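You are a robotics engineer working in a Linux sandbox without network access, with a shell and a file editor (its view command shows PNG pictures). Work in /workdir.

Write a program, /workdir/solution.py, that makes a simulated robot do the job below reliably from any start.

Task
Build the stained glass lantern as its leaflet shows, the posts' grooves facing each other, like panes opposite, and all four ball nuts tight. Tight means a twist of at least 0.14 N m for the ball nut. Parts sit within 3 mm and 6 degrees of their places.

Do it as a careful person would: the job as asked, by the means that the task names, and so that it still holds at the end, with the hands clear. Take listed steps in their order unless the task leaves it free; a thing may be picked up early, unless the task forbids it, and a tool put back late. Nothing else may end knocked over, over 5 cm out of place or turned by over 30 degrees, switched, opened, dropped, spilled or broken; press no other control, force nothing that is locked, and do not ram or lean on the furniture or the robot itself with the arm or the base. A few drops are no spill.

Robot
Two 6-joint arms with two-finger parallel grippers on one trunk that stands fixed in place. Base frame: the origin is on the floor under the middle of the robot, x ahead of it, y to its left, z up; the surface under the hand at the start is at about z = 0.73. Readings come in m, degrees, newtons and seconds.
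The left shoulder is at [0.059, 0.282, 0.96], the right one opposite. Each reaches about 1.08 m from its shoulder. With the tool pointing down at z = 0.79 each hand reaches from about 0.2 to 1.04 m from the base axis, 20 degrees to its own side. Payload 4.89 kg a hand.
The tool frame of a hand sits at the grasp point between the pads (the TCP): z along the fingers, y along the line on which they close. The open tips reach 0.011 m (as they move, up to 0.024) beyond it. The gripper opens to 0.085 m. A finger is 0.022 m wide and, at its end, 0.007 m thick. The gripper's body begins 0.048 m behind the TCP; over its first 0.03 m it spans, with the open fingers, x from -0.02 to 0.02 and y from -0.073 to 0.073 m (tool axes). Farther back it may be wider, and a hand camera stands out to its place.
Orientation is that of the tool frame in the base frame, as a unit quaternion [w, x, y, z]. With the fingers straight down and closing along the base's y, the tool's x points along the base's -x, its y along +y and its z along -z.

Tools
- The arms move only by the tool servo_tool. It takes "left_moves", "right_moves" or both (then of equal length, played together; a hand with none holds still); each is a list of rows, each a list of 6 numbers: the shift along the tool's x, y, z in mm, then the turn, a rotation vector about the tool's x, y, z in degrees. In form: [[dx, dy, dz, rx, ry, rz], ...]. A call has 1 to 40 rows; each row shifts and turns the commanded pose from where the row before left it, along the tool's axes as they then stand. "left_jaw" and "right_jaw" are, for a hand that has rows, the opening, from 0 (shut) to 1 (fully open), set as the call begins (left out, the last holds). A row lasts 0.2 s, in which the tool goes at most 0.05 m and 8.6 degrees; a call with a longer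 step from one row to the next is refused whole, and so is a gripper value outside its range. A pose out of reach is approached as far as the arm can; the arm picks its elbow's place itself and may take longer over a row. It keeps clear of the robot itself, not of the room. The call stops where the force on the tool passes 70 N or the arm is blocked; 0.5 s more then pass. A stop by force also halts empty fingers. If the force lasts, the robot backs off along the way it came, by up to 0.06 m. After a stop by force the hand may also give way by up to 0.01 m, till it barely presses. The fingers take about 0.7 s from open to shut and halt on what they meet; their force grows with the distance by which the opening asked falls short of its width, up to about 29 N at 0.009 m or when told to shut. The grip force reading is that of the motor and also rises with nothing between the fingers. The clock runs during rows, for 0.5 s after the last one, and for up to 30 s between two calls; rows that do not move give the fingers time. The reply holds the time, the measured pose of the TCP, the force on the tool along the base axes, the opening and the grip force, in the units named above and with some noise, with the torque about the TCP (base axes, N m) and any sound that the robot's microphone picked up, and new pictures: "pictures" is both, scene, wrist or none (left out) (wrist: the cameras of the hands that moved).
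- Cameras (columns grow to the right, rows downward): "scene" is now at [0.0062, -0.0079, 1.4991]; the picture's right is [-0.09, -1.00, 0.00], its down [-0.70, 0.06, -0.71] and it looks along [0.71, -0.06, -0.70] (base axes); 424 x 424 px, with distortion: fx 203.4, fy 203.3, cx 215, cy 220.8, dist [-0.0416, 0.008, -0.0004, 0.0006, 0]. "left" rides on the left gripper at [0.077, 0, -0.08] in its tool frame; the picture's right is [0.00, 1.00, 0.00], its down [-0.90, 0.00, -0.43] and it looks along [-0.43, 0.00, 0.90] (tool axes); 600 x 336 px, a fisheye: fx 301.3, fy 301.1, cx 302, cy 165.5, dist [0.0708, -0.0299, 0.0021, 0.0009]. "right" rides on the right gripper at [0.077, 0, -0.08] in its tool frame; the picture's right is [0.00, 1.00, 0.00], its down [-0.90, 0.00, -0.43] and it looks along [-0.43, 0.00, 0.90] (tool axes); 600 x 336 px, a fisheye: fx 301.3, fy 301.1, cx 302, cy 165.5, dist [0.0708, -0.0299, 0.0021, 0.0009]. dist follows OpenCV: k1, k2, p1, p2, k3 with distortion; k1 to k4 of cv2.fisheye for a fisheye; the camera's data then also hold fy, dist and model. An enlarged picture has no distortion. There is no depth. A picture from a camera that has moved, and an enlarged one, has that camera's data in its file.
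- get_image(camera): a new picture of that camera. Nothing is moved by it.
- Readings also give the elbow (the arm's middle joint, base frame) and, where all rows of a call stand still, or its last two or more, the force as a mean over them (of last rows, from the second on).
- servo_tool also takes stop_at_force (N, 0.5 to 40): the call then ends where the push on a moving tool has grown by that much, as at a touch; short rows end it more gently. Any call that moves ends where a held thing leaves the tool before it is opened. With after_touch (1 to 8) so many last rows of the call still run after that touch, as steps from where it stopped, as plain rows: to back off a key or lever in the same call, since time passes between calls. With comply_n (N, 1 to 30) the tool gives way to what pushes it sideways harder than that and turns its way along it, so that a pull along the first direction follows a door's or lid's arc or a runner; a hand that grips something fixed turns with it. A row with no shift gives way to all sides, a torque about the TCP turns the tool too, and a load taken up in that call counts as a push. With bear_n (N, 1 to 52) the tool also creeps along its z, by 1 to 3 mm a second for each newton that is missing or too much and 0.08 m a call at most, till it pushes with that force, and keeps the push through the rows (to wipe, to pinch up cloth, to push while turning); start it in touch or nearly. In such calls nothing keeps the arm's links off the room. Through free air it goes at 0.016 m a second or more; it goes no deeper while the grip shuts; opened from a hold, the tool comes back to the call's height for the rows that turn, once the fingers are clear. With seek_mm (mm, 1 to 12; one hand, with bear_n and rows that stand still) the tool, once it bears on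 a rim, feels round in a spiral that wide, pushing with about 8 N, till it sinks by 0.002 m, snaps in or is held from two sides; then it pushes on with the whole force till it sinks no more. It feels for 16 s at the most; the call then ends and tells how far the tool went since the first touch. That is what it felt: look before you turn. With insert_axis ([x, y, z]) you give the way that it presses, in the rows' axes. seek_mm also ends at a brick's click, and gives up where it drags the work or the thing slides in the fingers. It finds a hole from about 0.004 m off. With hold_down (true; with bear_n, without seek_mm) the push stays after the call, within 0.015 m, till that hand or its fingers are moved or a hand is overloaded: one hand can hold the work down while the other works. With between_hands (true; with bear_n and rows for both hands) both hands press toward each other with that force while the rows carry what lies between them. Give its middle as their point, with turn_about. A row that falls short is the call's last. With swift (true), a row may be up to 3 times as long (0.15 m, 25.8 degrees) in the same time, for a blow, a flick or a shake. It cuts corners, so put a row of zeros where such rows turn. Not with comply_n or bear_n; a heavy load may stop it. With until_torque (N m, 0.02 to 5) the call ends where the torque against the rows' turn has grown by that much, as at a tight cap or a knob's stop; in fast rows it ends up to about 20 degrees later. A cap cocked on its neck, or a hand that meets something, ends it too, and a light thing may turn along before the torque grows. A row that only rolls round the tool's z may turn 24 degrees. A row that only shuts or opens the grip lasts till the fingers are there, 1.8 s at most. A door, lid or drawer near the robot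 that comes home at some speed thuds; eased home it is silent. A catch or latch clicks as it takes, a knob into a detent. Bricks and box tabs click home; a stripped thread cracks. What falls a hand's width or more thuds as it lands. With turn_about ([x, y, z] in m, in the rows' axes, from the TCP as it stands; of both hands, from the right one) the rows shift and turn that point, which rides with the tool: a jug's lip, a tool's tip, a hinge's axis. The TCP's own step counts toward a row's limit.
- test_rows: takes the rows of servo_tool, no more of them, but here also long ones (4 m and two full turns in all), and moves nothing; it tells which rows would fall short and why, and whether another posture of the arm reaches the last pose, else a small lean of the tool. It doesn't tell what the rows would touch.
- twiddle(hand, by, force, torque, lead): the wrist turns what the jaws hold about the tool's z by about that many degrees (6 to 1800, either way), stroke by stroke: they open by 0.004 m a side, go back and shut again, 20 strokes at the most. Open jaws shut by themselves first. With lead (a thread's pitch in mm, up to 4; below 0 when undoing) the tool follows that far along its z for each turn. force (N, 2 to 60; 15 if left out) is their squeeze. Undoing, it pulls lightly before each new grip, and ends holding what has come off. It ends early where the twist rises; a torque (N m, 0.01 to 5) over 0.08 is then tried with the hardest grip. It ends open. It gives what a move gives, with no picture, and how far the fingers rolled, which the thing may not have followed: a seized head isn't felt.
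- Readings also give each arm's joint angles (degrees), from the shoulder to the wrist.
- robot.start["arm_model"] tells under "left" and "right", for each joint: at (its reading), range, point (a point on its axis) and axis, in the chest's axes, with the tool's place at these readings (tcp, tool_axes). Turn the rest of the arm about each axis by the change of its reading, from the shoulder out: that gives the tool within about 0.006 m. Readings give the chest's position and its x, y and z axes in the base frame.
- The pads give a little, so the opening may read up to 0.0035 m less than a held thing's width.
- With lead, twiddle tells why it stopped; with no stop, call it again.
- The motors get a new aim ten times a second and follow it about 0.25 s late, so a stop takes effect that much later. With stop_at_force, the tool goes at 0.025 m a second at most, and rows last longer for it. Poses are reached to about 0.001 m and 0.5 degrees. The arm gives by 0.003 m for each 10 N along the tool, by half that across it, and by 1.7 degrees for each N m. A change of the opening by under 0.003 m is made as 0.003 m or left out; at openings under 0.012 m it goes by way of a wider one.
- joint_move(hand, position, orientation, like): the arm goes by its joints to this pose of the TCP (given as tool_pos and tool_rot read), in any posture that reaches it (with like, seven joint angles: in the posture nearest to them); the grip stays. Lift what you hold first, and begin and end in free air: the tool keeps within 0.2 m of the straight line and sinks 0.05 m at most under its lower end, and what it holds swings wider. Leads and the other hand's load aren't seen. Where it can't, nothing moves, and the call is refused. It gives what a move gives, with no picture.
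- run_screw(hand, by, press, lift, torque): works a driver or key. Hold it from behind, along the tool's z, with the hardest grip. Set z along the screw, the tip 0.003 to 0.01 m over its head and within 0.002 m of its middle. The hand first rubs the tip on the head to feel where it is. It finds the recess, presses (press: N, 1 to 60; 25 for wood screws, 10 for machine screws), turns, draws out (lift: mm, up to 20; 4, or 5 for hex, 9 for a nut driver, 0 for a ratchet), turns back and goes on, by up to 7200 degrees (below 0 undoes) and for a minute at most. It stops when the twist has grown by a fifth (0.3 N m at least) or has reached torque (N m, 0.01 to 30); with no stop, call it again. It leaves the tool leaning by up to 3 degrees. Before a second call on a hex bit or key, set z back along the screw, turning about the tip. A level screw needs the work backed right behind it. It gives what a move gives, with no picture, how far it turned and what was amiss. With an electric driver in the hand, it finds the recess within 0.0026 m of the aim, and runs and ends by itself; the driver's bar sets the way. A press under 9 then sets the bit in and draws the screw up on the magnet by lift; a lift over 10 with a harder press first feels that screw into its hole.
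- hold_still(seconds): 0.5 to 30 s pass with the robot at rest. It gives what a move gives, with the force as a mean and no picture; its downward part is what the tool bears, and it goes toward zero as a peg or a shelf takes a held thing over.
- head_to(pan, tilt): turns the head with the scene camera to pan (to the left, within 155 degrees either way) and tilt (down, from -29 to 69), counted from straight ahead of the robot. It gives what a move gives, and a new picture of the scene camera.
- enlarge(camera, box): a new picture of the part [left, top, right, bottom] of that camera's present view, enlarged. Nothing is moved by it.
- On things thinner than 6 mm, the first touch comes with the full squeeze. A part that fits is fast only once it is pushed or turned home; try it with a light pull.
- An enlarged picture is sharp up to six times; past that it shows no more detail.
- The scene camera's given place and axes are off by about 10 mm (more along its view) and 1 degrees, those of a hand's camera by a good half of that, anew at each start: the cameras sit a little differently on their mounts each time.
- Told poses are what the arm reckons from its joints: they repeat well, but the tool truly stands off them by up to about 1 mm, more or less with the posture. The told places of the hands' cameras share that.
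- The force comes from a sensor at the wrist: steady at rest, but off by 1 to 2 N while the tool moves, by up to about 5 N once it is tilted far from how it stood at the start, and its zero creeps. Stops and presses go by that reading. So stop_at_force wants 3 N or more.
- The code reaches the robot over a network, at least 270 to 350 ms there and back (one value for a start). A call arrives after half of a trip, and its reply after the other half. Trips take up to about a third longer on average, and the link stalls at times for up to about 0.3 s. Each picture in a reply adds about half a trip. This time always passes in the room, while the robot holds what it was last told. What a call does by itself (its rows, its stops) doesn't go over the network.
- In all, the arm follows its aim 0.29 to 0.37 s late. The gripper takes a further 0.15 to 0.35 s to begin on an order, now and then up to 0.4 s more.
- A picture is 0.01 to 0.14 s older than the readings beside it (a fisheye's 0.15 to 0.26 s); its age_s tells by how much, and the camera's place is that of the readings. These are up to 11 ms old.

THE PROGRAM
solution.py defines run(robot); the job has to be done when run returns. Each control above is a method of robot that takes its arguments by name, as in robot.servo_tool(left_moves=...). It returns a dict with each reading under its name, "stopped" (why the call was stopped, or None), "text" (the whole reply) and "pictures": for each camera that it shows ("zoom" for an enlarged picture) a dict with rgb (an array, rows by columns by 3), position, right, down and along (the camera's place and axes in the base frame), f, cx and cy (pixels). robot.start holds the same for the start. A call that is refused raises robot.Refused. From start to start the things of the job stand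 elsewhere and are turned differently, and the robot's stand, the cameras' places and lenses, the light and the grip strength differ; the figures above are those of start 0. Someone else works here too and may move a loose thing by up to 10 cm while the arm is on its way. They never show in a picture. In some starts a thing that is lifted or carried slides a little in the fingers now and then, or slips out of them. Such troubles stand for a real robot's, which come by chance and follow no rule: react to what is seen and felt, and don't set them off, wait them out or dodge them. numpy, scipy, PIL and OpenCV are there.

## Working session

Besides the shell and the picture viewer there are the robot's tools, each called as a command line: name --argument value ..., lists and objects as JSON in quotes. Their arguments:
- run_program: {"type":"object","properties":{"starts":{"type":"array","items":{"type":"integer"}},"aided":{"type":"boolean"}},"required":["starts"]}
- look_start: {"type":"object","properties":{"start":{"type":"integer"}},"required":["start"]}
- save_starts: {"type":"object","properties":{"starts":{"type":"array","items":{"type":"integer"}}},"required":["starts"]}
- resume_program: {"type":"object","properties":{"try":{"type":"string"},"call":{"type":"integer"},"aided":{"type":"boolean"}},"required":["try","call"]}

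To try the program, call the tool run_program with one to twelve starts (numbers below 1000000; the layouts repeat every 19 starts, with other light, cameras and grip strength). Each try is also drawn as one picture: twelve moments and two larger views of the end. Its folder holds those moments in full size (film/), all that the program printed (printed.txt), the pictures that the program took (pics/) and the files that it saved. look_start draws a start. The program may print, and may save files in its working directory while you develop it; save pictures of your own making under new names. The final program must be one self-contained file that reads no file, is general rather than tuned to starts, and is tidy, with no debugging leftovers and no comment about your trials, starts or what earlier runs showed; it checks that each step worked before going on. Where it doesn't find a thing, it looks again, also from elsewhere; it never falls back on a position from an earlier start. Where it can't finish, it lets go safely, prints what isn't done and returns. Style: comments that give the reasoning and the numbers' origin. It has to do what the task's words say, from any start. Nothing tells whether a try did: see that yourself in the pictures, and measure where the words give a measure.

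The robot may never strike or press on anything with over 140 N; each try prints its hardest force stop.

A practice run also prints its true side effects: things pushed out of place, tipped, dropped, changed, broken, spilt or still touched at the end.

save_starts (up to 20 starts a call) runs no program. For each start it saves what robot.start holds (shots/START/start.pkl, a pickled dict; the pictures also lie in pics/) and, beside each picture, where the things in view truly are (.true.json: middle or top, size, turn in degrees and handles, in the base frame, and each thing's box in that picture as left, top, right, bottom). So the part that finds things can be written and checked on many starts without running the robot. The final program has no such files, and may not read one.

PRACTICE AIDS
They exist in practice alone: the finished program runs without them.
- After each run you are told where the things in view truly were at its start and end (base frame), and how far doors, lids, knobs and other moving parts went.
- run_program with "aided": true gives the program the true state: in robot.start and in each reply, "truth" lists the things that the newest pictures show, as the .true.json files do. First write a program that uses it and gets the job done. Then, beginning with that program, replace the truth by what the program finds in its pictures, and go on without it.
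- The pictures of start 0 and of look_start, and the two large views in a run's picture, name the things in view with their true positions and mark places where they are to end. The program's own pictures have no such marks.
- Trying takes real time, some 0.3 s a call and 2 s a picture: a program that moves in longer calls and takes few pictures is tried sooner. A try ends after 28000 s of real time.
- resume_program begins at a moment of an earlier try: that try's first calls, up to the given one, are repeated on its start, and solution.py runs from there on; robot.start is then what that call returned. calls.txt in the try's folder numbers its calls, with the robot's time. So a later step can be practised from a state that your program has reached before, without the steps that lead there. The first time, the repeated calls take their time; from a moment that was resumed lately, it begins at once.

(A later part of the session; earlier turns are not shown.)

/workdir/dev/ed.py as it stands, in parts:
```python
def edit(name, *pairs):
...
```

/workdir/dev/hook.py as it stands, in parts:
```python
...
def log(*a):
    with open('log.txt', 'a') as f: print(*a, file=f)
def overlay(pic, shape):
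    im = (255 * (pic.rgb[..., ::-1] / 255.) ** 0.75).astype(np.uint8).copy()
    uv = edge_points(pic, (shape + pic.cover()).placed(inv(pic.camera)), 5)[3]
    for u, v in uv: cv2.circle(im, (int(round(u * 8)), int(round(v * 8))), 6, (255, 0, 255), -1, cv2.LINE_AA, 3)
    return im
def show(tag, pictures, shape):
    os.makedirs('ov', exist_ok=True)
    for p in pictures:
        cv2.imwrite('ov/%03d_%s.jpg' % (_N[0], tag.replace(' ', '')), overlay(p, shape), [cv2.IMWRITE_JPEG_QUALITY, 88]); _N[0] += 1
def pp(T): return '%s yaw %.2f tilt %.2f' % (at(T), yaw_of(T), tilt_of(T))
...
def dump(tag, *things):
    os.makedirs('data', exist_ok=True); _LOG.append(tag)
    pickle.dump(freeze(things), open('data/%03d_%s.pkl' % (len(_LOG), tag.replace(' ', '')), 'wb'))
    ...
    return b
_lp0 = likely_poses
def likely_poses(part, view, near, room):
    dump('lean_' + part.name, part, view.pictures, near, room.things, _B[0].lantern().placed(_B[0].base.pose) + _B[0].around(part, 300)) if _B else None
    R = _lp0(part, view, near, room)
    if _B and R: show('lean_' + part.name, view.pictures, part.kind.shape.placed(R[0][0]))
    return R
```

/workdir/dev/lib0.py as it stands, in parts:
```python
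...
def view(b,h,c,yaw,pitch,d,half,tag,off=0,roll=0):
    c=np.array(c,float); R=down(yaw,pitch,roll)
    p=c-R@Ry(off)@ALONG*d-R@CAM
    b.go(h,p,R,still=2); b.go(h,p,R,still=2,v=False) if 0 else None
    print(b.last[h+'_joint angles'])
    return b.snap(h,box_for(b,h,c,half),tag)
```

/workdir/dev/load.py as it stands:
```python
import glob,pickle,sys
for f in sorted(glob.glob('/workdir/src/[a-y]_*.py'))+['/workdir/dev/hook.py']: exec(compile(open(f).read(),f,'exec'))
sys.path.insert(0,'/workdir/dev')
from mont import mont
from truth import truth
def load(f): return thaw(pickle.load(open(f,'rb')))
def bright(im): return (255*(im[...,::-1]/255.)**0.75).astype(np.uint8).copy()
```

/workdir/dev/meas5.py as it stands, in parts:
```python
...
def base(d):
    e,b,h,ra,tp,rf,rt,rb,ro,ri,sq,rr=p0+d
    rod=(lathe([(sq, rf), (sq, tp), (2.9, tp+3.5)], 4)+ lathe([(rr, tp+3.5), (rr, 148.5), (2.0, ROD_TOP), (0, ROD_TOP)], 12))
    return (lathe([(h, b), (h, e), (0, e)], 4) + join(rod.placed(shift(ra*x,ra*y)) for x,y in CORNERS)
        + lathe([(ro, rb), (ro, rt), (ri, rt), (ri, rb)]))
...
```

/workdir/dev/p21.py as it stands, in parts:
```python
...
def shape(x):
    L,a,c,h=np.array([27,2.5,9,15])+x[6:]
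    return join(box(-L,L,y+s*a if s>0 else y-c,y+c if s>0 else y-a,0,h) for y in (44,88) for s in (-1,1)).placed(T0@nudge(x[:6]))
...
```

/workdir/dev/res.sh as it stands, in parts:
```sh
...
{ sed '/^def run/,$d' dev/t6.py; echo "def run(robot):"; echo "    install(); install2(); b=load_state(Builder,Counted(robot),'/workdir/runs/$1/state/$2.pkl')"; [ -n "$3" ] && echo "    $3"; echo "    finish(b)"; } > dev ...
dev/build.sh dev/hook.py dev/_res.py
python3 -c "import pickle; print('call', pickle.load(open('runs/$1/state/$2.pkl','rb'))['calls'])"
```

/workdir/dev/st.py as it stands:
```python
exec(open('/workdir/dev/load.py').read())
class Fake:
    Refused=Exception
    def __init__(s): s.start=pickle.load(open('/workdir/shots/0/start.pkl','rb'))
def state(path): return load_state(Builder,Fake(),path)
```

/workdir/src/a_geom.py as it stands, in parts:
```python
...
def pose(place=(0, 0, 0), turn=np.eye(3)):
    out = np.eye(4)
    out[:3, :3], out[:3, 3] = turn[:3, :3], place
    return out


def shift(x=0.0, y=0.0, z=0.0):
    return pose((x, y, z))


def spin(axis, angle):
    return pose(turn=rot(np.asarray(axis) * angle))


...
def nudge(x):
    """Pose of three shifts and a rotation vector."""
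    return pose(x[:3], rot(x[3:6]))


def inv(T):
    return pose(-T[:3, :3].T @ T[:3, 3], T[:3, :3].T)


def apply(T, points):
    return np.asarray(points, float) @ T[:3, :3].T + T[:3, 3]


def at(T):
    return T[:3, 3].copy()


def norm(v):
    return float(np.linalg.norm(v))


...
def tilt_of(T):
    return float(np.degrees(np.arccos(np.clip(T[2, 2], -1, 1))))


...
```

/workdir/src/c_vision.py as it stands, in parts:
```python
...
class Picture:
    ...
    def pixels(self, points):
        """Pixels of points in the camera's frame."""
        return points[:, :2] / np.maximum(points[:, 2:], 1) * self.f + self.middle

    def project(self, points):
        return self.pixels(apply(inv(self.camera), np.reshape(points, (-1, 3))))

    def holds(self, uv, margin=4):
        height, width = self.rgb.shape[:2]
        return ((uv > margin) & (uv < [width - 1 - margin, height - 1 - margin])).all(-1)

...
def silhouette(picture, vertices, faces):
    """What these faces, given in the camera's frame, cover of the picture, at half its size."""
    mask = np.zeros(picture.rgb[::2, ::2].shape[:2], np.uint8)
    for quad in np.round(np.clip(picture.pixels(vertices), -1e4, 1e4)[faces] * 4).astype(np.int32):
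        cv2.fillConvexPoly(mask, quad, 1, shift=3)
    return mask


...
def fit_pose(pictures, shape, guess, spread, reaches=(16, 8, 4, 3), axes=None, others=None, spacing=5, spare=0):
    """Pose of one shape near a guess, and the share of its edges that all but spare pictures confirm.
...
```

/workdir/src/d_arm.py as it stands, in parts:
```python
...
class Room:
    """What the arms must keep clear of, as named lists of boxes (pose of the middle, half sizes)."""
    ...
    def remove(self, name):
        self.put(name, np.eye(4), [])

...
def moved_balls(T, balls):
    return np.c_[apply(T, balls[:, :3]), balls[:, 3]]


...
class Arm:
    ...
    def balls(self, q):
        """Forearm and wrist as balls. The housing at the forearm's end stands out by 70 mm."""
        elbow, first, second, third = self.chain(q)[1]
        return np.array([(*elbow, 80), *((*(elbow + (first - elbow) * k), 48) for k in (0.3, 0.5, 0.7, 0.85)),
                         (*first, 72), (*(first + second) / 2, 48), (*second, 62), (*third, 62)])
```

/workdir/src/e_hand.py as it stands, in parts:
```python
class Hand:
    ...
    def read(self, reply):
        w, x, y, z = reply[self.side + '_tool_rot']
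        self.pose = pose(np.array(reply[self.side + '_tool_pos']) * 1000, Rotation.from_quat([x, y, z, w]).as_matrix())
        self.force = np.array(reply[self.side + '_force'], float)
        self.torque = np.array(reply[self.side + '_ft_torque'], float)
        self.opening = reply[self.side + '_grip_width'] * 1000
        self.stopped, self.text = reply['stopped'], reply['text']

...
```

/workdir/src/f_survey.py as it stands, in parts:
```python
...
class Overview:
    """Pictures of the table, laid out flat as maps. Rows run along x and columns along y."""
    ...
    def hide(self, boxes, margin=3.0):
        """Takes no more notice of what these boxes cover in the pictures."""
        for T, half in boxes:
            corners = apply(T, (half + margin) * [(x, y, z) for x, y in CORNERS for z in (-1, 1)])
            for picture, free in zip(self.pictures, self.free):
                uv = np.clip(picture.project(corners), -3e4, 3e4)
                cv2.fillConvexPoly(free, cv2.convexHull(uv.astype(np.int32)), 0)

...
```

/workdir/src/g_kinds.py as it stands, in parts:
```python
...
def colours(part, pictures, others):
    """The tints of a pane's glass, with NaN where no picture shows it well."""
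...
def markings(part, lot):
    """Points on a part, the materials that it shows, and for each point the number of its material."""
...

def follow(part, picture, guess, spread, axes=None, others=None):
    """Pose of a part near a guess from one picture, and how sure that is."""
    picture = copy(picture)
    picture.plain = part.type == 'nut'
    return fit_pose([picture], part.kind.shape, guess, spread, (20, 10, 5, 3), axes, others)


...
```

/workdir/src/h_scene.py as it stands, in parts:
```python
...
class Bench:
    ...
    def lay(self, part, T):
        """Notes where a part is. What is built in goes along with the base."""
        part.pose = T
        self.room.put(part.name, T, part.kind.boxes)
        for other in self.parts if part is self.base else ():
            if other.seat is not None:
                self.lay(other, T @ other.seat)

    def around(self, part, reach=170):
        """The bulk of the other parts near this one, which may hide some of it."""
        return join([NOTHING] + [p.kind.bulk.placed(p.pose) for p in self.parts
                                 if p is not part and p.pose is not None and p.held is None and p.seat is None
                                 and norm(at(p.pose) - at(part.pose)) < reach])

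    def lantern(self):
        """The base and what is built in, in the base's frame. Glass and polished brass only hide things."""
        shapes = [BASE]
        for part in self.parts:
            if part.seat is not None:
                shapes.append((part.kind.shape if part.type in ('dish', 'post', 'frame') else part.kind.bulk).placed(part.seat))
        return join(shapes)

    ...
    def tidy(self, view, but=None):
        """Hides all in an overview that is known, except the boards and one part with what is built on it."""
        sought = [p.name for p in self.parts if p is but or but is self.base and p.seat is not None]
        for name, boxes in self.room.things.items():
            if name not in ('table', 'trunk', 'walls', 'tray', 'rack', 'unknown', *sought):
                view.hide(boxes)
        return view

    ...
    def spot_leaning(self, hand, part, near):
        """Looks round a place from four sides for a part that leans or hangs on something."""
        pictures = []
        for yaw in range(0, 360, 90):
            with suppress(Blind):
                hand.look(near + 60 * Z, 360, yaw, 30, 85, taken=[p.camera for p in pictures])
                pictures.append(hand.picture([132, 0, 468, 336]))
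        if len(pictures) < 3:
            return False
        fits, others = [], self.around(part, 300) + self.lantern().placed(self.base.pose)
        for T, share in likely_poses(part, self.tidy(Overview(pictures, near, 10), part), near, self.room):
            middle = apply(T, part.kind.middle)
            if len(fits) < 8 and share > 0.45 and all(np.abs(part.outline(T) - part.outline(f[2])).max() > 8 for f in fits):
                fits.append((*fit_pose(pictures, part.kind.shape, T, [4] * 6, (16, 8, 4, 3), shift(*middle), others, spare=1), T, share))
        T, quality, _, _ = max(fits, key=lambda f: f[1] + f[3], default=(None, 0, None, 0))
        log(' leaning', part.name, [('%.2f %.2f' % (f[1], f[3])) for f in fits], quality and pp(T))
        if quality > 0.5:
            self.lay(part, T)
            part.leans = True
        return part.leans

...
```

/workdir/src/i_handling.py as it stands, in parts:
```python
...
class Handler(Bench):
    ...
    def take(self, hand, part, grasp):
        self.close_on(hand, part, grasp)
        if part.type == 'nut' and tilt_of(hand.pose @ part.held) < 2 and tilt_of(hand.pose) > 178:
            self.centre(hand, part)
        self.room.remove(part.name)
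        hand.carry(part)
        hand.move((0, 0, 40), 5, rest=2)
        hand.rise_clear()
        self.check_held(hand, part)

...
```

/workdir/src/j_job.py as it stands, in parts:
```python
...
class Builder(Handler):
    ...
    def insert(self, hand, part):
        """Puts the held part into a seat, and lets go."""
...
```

View /workdir/view/m.jpg

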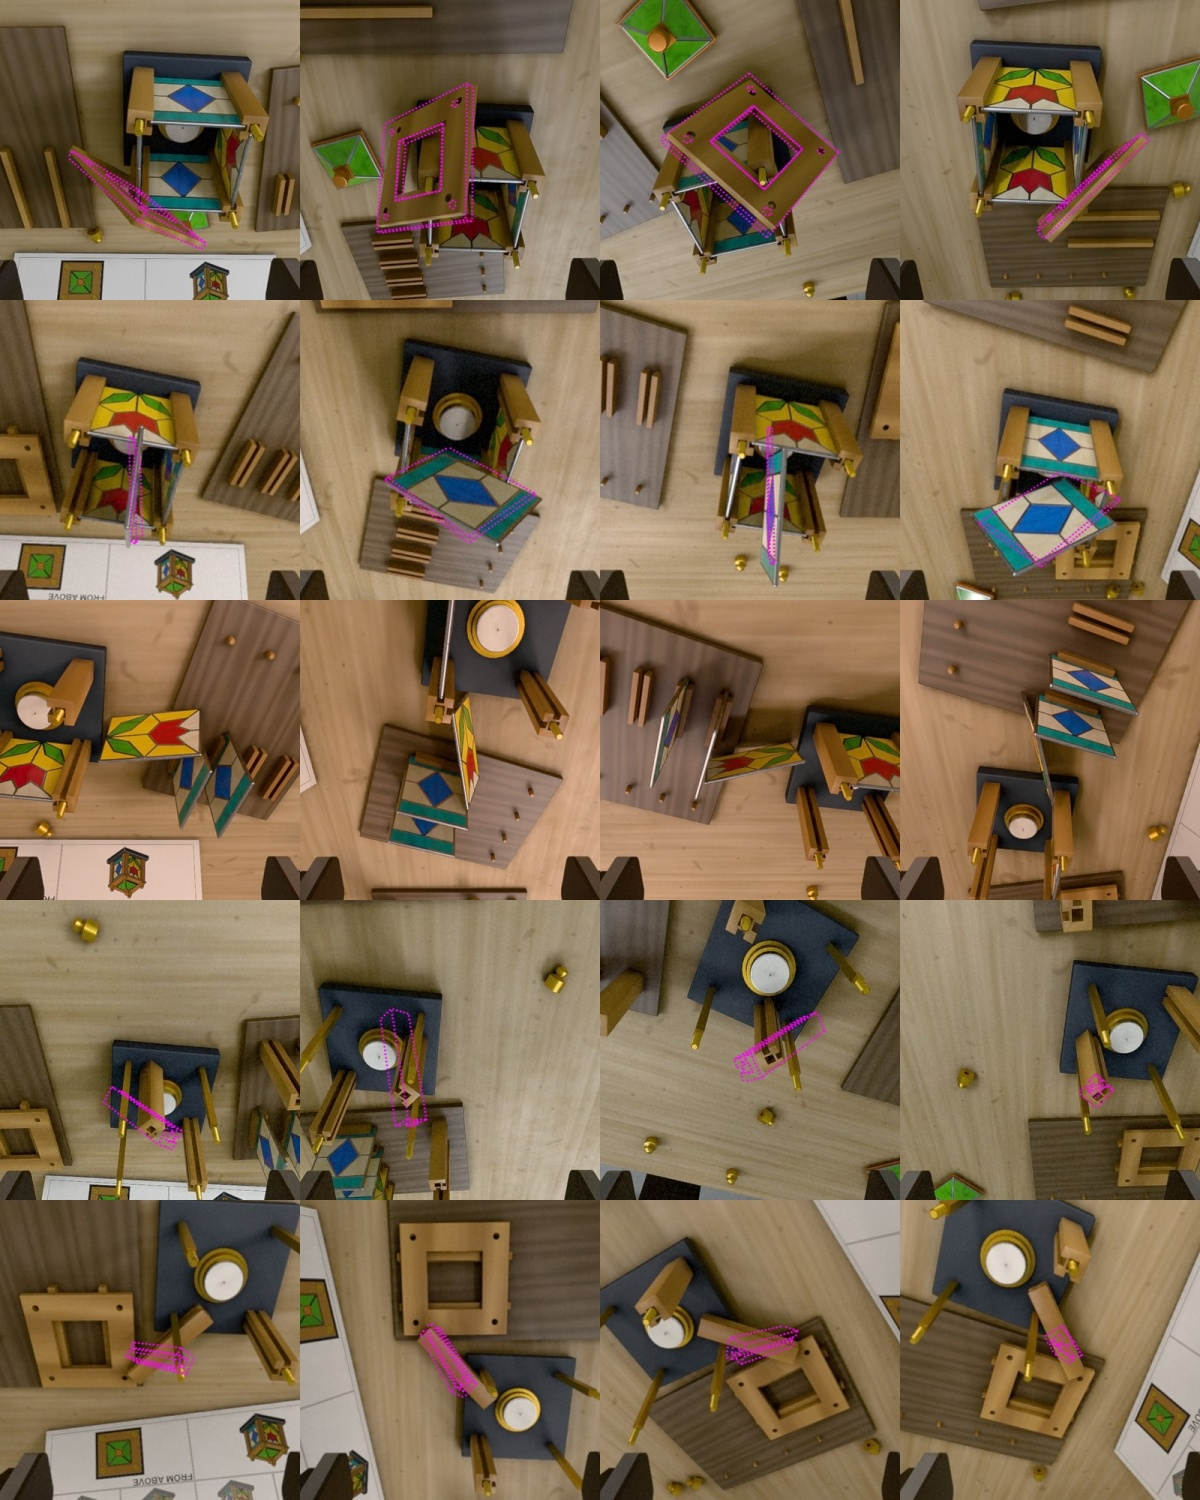

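```bash
cd /workdir; cat > /tmp/e.py <<'EOF'
import sys; sys.path.insert(0,'dev'); from ed import edit
edit('g', ('def likely_poses(', 'def follow('), '''def likely_poses(part, view, near, room):
    """(pose, score) of the ways near a place in which a part's surface falls on its colours in all pictures, the best first.
    It may lean or hang in any way, so many poses are drawn by lot, and the best climb on by random steps."""
    lot, middle = np.random.default_rng(0), part.kind.middle
    points, materials, labels = markings(part, lot)
    # Where a known thing may hide the part, a wrong colour counts less against it.
    shares = [[np.maximum(material(*cv2.split(tint)), 0.25 * (1 - free))[::2, ::2].astype(np.float32) for material in materials]
              for tint, free in zip(view.tints, view.free)]

    def blurred(width):
        return [np.pad([cv2.GaussianBlur(m, (0, 0), width)[1:-1, 1:-1] for m in share], ((0, 0), (1, 1), (1, 1)), constant_values=0.2)
                for share in shares]

    def score(places, labels):
        total = 0
        for picture, share in zip(view.pictures, maps):
            u, v = np.clip(picture.project(places).T / 2, 0, len(share[0]) - 1).astype(int).reshape(2, *places.shape[:-1])
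            total = total + share[labels, v, u].mean(-1)
        return total / len(maps)

    def placed(points, middles, turns):
        return middles[..., None, :] + (points - middle) @ turns.swapaxes(-1, -2)

    def random_turns(spread, *count):
        return Rotation.from_rotvec(lot.normal(0, spread, (np.prod(count), 3)), degrees=True).as_matrix().reshape(*count, 3, 3)

    def ranked(scores, places, count, gap):
        """The best so many, with those put last that stand in a known thing, which may have the same colours."""
        best = np.argsort(-scores)[:count]
        gaps = room.gaps(np.c_[places[best].reshape(-1, 3), np.zeros(places[best].size // 3)], (part.name,))
        return best[np.argsort(gaps.reshape(len(best), -1).min(1) < gap, kind='stable')]
    maps, core = blurred(3), part.kind.balls[::1 + len(part.kind.balls) // 12, :3]
    cloud = near + lot.uniform((-190, -190, 0), (190, 190, 200), (400000, 1, 3))
    seeds = np.array([cloud[ranked(score(cloud, k), cloud, 2000, 4)[:400], 0] for k in range(len(materials))])
    anchors, turns = lot.integers(len(points), size=40000), random_turns(360, 40000)
    middles = seeds[labels[anchors], lot.integers(400, size=40000)] - (turns @ (points[anchors] - middle)[..., None])[..., 0]
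    scores = score(placed(points, middles, turns), labels)
    for step, keep in ((8, 250), (5, 120), (3, 60), (1.5, 40), (0.8, 30)):
        best = ranked(scores, placed(core, middles, turns), 3000, -3)[:keep]
        maps, middles, turns = blurred(step / 2 + 0.5), middles[best], turns[best]
        for _ in range(6):
            tried = (middles[:, None] + lot.normal(0, step / 2, (keep, 20, 3)), random_turns(step, keep, 20) @ turns[:, None])
            tried[0][:, 0], tried[1][:, 0] = middles, turns
            found = score(placed(points, *tried), labels)
            middles, turns, scores = (t[np.arange(keep), found.argmax(1)] for t in (*tried, found))
    return [(pose(middles[k] - turns[k] @ middle, turns[k]), scores[k]) for k in ranked(scores, placed(core, middles, turns), 30, -3)[:20]]


def measure_leaning(part, view, near, room, others):
    """Pose of a part that may lie in any way, and how sure that is. The colours propose poses and the edges decide."""
    guesses, fits = [], []
    for T, share in likely_poses(part, view, near, room):
        if len(guesses) < 5 and share > 0.45 and all(norm(apply(T, part.kind.middle) - apply(U, part.kind.middle)) > 5 for U, _ in guesses):
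            guesses.append((T, share))
    for T, share in guesses:
        for turn in range(0, 360, 30) if part.type == 'post' else [0]:      # the colours hardly tell how a post is rolled
            found, quality = fit_pose(view.pictures, part.kind.shape, T @ spin(Z, turn), [5] * 6, (24, 12, 6, 3),
                                      shift(*apply(T, part.kind.middle)), others, 7, spare=1)
            if room.gaps(moved_balls(found, part.kind.balls * [1, 1, 1, 0]), (part.name,)).min() > -3:
                fits.append((found, quality, share))
    return max(fits, key=lambda f: f[1] + f[2], default=(None, 0))[:2]


''')
edit('h', ("        fits, others = [], self.around(part, 300)", "        if quality > 0.5:\n            self.lay(part, T)\n            part.leans"), '''        T, quality = measure_leaning(part, self.tidy(Overview(pictures, near, 10), part), near, self.room,
                                     self.around(part, 300) + self.lantern().placed(self.base.pose))
        log(' leaning', part.name, '%.2f' % quality, quality and pp(T))
''')
EOF
python /tmp/e.py; cat > dev/q20.py <<'EOF'
exec(open('/workdir/dev/st.py').read())
import time
from multiprocessing import Pool
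def job(f):
    part,P,near,things,others=load(f); room=Room(); room.things=things; view=Overview(P,near,10)
    for name,boxes in things.items():
        if name not in ('table','trunk','walls','tray','rack','unknown',part.name): view.hide(boxes)
    t=time.time(); T,q=measure_leaning(part,view,near,room,others)
    print(f[9:],'%.1fs q %.2f'%(time.time()-t,q),q and (apply(T,part.kind.middle),round(tilt_of(T))),flush=True)
    ims=[]
    for p in P:
        im=overlay(p,part.kind.shape.placed(T)) if q else bright(p.rgb)
        u,v=np.clip(p.project(apply(T,part.kind.middle) if q else near+60*Z)[0].astype(int),125,475)
        ims.append(cv2.resize(im[v-125:v+125,u-125:u+125],(200,200),interpolation=cv2.INTER_AREA))
    return np.hstack((ims+[ims[0]*0])[:4])
if __name__=='__main__':
    fs=[]
    for d in sorted(glob.glob(sys.argv[1])): fs+=sorted(glob.glob(d+'/data/*_lean_*'))[:int(sys.argv[2])]
    with Pool(2) as p: R=p.map(job,fs,1)
    R+=[R[0]*0]*(len(R)%2); cv2.imwrite('view/m.jpg',np.vstack([np.hstack(R[k:k+2]) for k in range(0,len(R),2)]))
EOF
python dev/q20.py 'runs/027_*' 3
```

```text
start100/data/123_lean_frame.pkl 4.5s q 0.91 (array([728.39, -68.37, 831.52]), 110)
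start100/data/130_lean_frame.pkl 4.5s q 0.85 (array([728.6 , -68.52, 831.63]), 70)
start100/data/139_lean_frame.pkl 6.5s q 0.88 (array([728.79, -69.53, 832.32]), 70)
start101/data/090_lean_pane2.pkl 12.1s q 0.00 0
start103/data/055_lean_post2.pkl 9.5s q 0.59 (array([ 842.35, -151.63,  750.13]), 76)
start103/data/088_lean_post2.pkl 7.5s q 0.85 (array([726.61,  -7.28, 807.11]), 0)
start103/data/057_lean_post2.pkl 16.6s q 0.74 (array([ 842.99, -153.49,  745.45]), 87)
start104/data/114_lean_pane4.pkl 8.7s q 0.00 0
start104/data/118_lean_pane4.pkl 8.3s q 0.73 (array([578.32, -31.9 , 869.97]), 126)
start105/data/094_lean_pane2.pkl 13.3s q 0.92 (array([704.65, -19.36, 794.03]), 40)
start106/data/103_lean_pane3.pkl 10.0s q 0.88 (array([655.49,  40.29, 744.46]), 87)
start107/data/043_lean_post2.pkl 15.5s q 0.54 (array([ 628.53, -355.11,  748.38]), 98)
start107/data/046_lean_post2.pkl 18.4s q 0.88 (array([ 636.96, -342.65,  745.96]), 91)
start107/data/074_lean_post2.pkl 7.0s q 0.79 (array([ 636.48, -339.32,  745.59]), 87)
```

View /workdir/view/m.jpg

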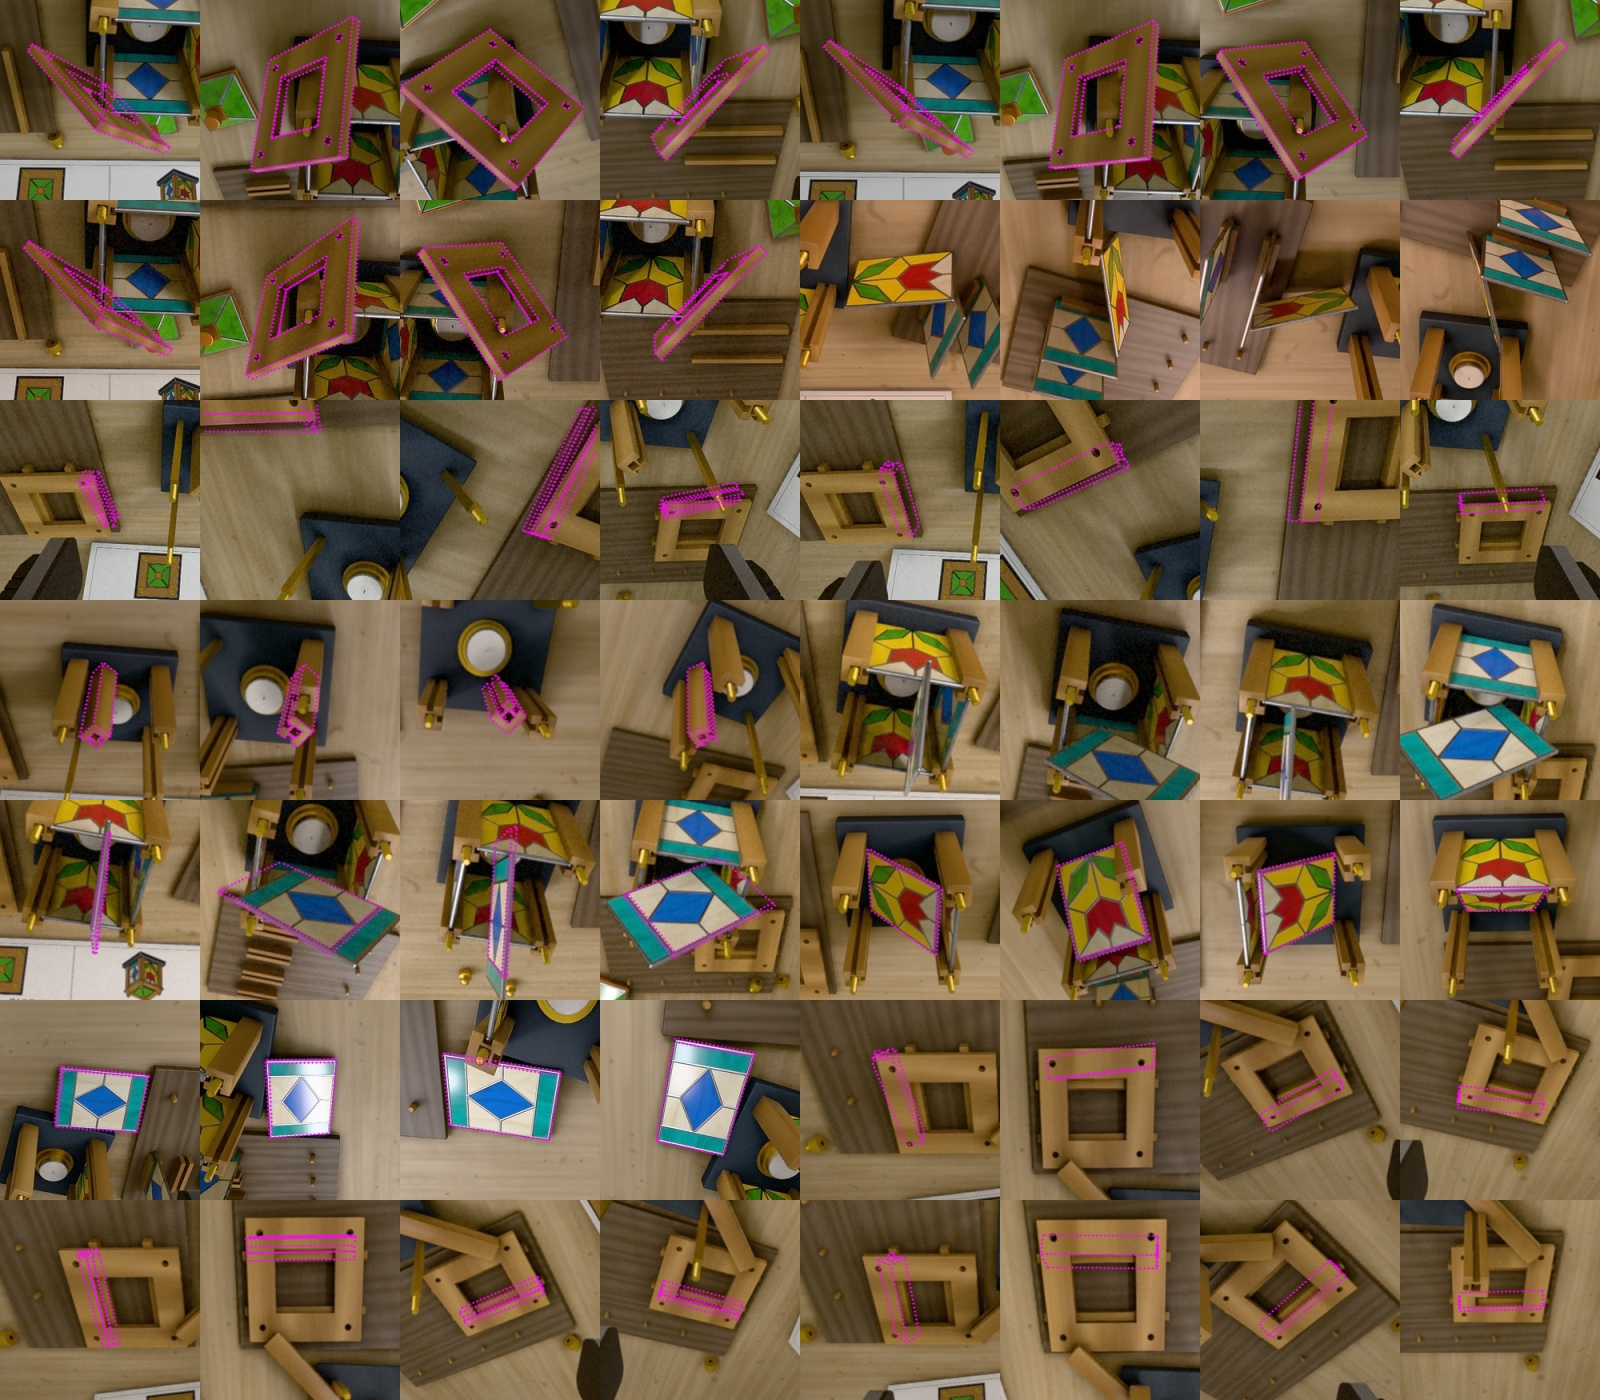

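```bash
cd /workdir; cat > /tmp/e.py <<'EOF'
import sys; sys.path.insert(0,'dev'); from ed import edit
edit('g', ('def likely_poses(', 'def follow('), '''def free_depths(picture, room, alike):
    """For every fourth pixel: how far from the camera a thing can be and still be told from what is known.
    It has to stand 30 mm before the things named in alike, which have its colours."""
    rows, columns = np.indices(picture.rgb[::4, ::4].shape[:2]) * 4 + 1.5
    rays = np.dstack([(np.dstack([columns, rows]) - picture.middle) / picture.f, np.ones(rows.shape)])
    depths = 2e3 * (1 - silhouette(picture, apply(inv(picture.hand.mount), picture.own.vertices), picture.own.faces)[::2, ::2])
    for name, boxes in room.things.items():
        for T, half in boxes:
            camera = inv(T) @ picture.camera
            walls = (np.array([-half, half])[:, None, None] - at(camera)) / (rays @ camera[:3, :3].T + 1e-9)
            first, last = walls.min(0).max(2), walls.max(0).min(2)
            depths = np.where((0 < first) & (first < last), np.minimum(depths, first - 30 * (name in alike)), depths)
    return depths


def likely_poses(part, pictures, depths, near, lot):
    """(pose, score) of the ways near a place in which a part's surface falls on its colours in all pictures, the best first.
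    It may lean or hang in any way, so many poses are drawn by lot, and the best climb on by random steps."""
    points, materials, labels = markings(part, lot)
    points = points - part.kind.middle
    shares = [[material(*cv2.split(tint[::2, ::2])) for material in materials] for tint in map(against_table, pictures)]

    def blurred(width):
        return [np.array([cv2.GaussianBlur(m, (0, 0), width) for m in share]) for share in shares]

    def score(places, labels):
        """A point that a picture cannot show counts a quarter."""
        total = 0
        for picture, share, depth in zip(pictures, maps, depths):
            seen = apply(inv(picture.camera), places.reshape(-1, 3))
            uv = picture.pixels(seen)
            u, v = np.clip(uv.T / 2, 0, len(share[0]) - 1).astype(int).reshape(2, *places.shape[:-1])
            shown = picture.holds(uv).reshape(u.shape) & (seen[:, 2].reshape(u.shape) < depth[v // 2, u // 2])
            total = total + np.where(shown, share[labels, v, u], 0.25).mean(-1)
        return total / len(pictures)

    def scores(middles, turns):
        return score(middles[..., None, :] + points @ turns.swapaxes(-1, -2), labels)

    def random_turns(spread, *count):
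        return Rotation.from_rotvec(lot.normal(0, spread, (np.prod(count), 3)), degrees=True).as_matrix().reshape(*count, 3, 3)
    maps, cloud = blurred(3), near + lot.uniform((-190, -190, 0), (190, 190, 200), (400000, 3))
    seeds = np.array([cloud[np.argsort(-score(cloud[:, None], k))[:400]] for k in range(len(materials))])
    anchors, turns = lot.integers(len(points), size=40000), random_turns(360, 40000)
    middles = seeds[labels[anchors], lot.integers(400, size=40000)] - (turns @ points[anchors, :, None])[..., 0]
    reached = scores(middles, turns)
    for step, keep in ((8, 250), (5, 120), (3, 60), (1.5, 40), (0.8, 30)):
        best = np.argsort(-reached)[:keep]
        maps, middles, turns = blurred(step / 2 + 0.5), middles[best], turns[best]
        for _ in range(6):
            tried = (middles[:, None] + lot.normal(0, step / 2, (keep, 20, 3)), random_turns(step, keep, 20) @ turns[:, None])
            tried[0][:, 0], tried[1][:, 0] = middles, turns
            found = scores(*tried)
            middles, turns, reached = (t[np.arange(keep), found.argmax(1)] for t in (*tried, found))
    return [(pose(middles[k] - turns[k] @ part.kind.middle, turns[k]), reached[k]) for k in np.argsort(-reached)]


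def measure_leaning(part, pictures, near, room, others):
    """Pose of a part that may lie in any way, and how sure that is. The colours propose poses and the edges decide."""
    lot, middle, guesses, fits = np.random.default_rng(0), part.kind.middle, [], []
    family = next((kin for kin in (('post', 'frame'), ('nut', 'dish')) if part.type in kin), part.type)
    depths = [free_depths(p, room, [name for name in room.things if name.startswith(family)]) for p in pictures]
    for T, share in likely_poses(part, pictures, depths, near, lot):
        if share > 0.4 and all(norm(apply(T, middle) - apply(U, middle)) > 12 for U, _ in guesses):
            guesses.append((T, share))
    for (T, share), n in product(guesses[:3], range(12)):
        # The colours hardly tell how a post is rolled.
        T = T @ shift(*middle) @ nudge(lot.normal(0, 3.5 * (n > 0), 6)) @ spin(Z, 30 * n * (part.type == 'post')) @ shift(*-middle)
        T, quality = fit_pose(pictures, part.kind.shape, T, [5] * 6, (24, 12, 6, 3), shift(*apply(T, middle)), others, 8, spare=1)
        # It has to rest on something, and cannot stand in it.
        if -4 < room.gaps(moved_balls(T, part.kind.balls)).min() < 8:
            fits.append((T, quality, share))
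    return max(fits, key=lambda f: f[1] + f[2], default=(None, 0))[:2]


''')
edit('h', ("        T, quality = measure_leaning(", "        log(' leaning'"), '''        self.room.remove(part.name)
        T, quality = measure_leaning(part, pictures, near, self.room, self.around(part, 300) + self.lantern().placed(self.base.pose))
''')
import re
s=open('dev/hook.py').read(); s=s[:s.index('_lp0 = likely_poses')]+'''_ml0 = measure_leaning
def measure_leaning(part, pictures, near, room, others):
    if _B: dump('lean_' + part.name, part, pictures, near, room.things, others)
    T, q = _ml0(part, pictures, near, room, others)
    if _B and q: show('lean_' + part.name, pictures, part.kind.shape.placed(T))
    return T, q
'''; open('dev/hook.py','w').write(s)
s=open('dev/q20.py').read()
s=s.replace("; view=Overview(P,near,10)\n    for name,boxes in things.items():\n        if name not in ('table','trunk','walls','tray','rack','unknown',part.name): view.hide(boxes)","; room.remove(part.name)").replace('measure_leaning(part,view,','measure_leaning(part,P,')
open('dev/q20.py','w').write(s)
EOF
python /tmp/e.py; OMP_NUM_THREADS=1 OPENBLAS_NUM_THREADS=1 python dev/q20.py 'runs/027_*' 2
```

```text
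start100/data/123_lean_frame.pkl 4.1s q 0.93 (array([728.39, -68.36, 831.53]), 110)
start100/data/130_lean_frame.pkl 4.3s q 0.89 (array([728.54, -68.54, 831.62]), 110)
start103/data/055_lean_post2.pkl 4.1s q 0.86 (array([726.13,  -8.09, 807.04]), 180)
start101/data/090_lean_pane2.pkl 7.9s q 0.93 (array([650.33,  44.65, 775.58]), 82)
start103/data/057_lean_post2.pkl 4.5s q 0.00 0
start104/data/114_lean_pane4.pkl 5.8s q 0.00 0
start104/data/118_lean_pane4.pkl 6.2s q 0.74 (array([578.3 , -31.93, 870.04]), 126)
start106/data/103_lean_pane3.pkl 5.3s q 0.45 (array([652.98,  39.65, 769.45]), 89)
start105/data/094_lean_pane2.pkl 8.3s q 0.92 (array([704.67, -19.31, 794.04]), 40)
start107/data/043_lean_post2.pkl 3.7s q 0.21 (array([ 649.57, -227.33,  787.21]), 17)
start107/data/046_lean_post2.pkl 3.9s q 0.32 (array([ 643.94, -219.86,  787.23]), 170)
```

View /workdir/view/m.jpg

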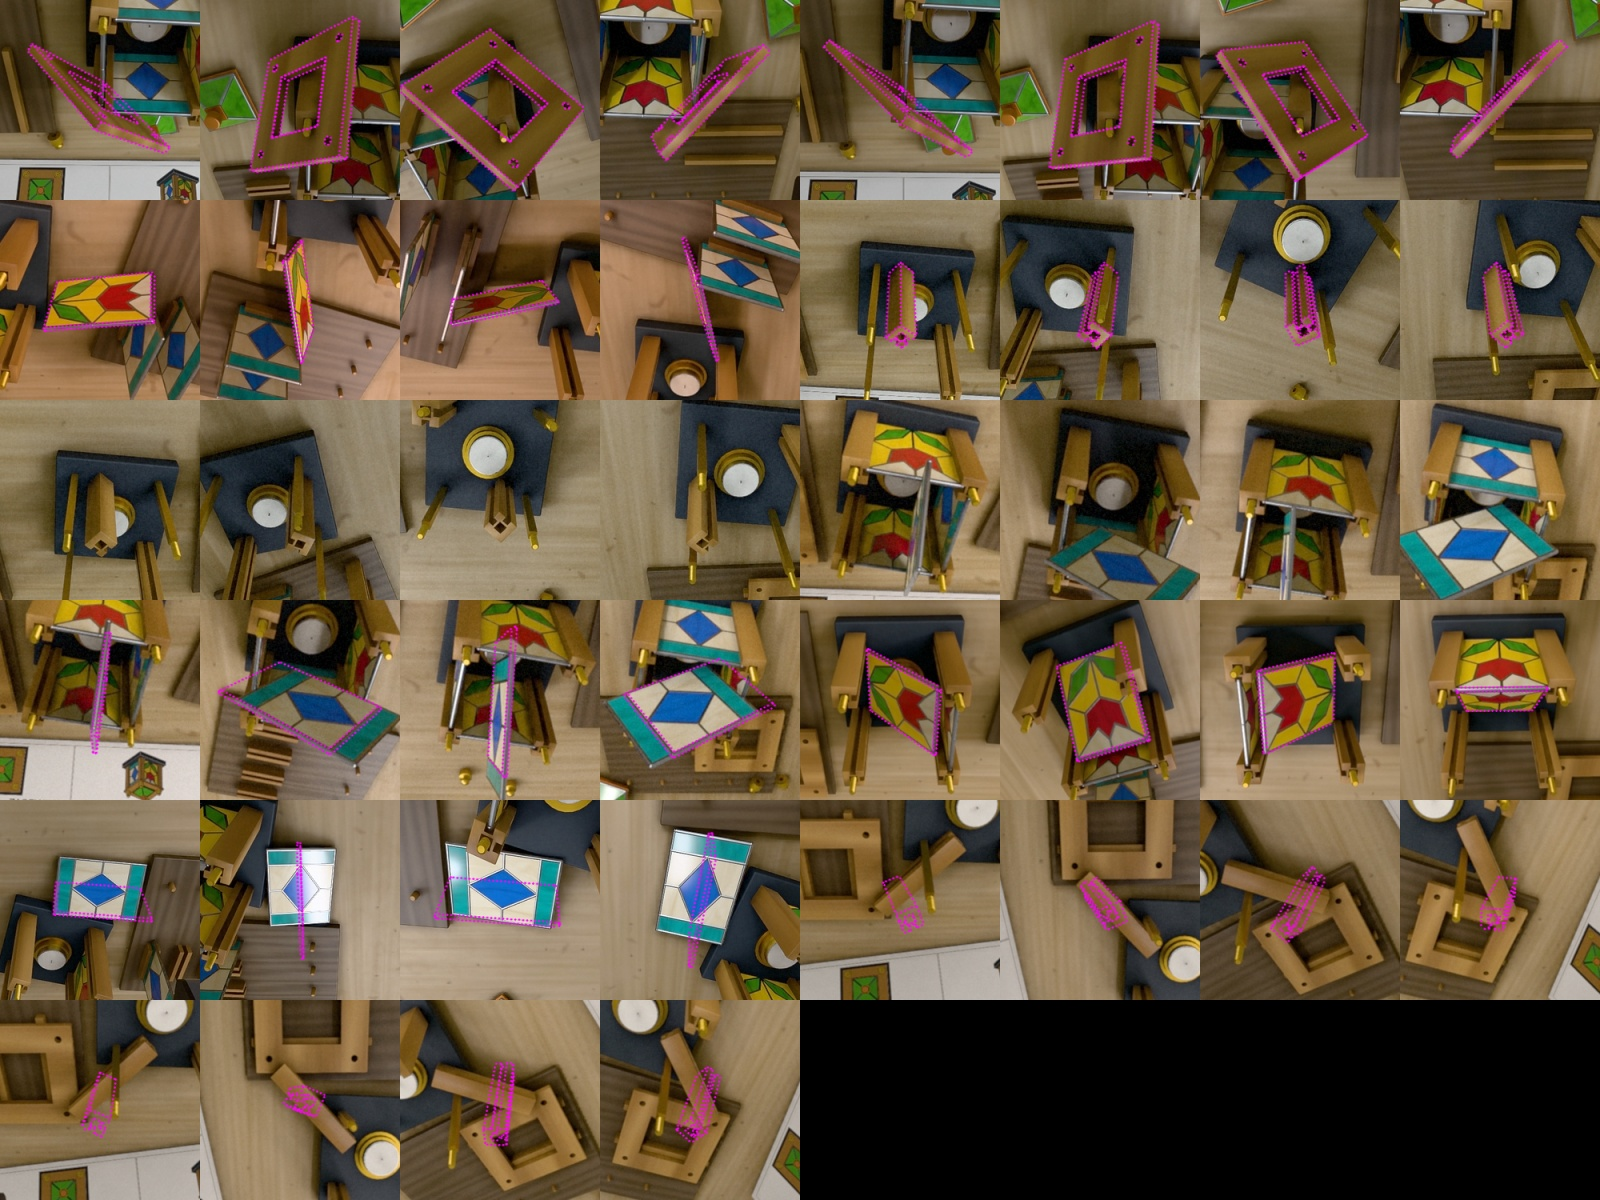

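```bash
cd /workdir; ls; wc -l src/*; ls runs | tail -30
```

```text
dev
pics
runs
shots
solution.py
src
start0
view
   157 src/a_geom.py
    97 src/b_parts.py
   145 src/c_vision.py
   117 src/d_arm.py
   233 src/e_hand.py
   168 src/f_survey.py
   465 src/g_kinds.py
   305 src/h_scene.py
   288 src/i_handling.py
   414 src/j_job.py
    19 src/k_run.py
  2408 total
025_start57
025_start60
025_start61
025_start80
025_start83
025_start84
025_start85
025_start86
025_start87
025_start88
026_start85
026_start89
026_start90
026_start91
026_start92
026_start93
026_start94
026_start95
026_start96
026_start97
026_start98
026_start99
027_start100
027_start101
027_start102
027_start103
027_start104
027_start105
027_start106
027_start107
```

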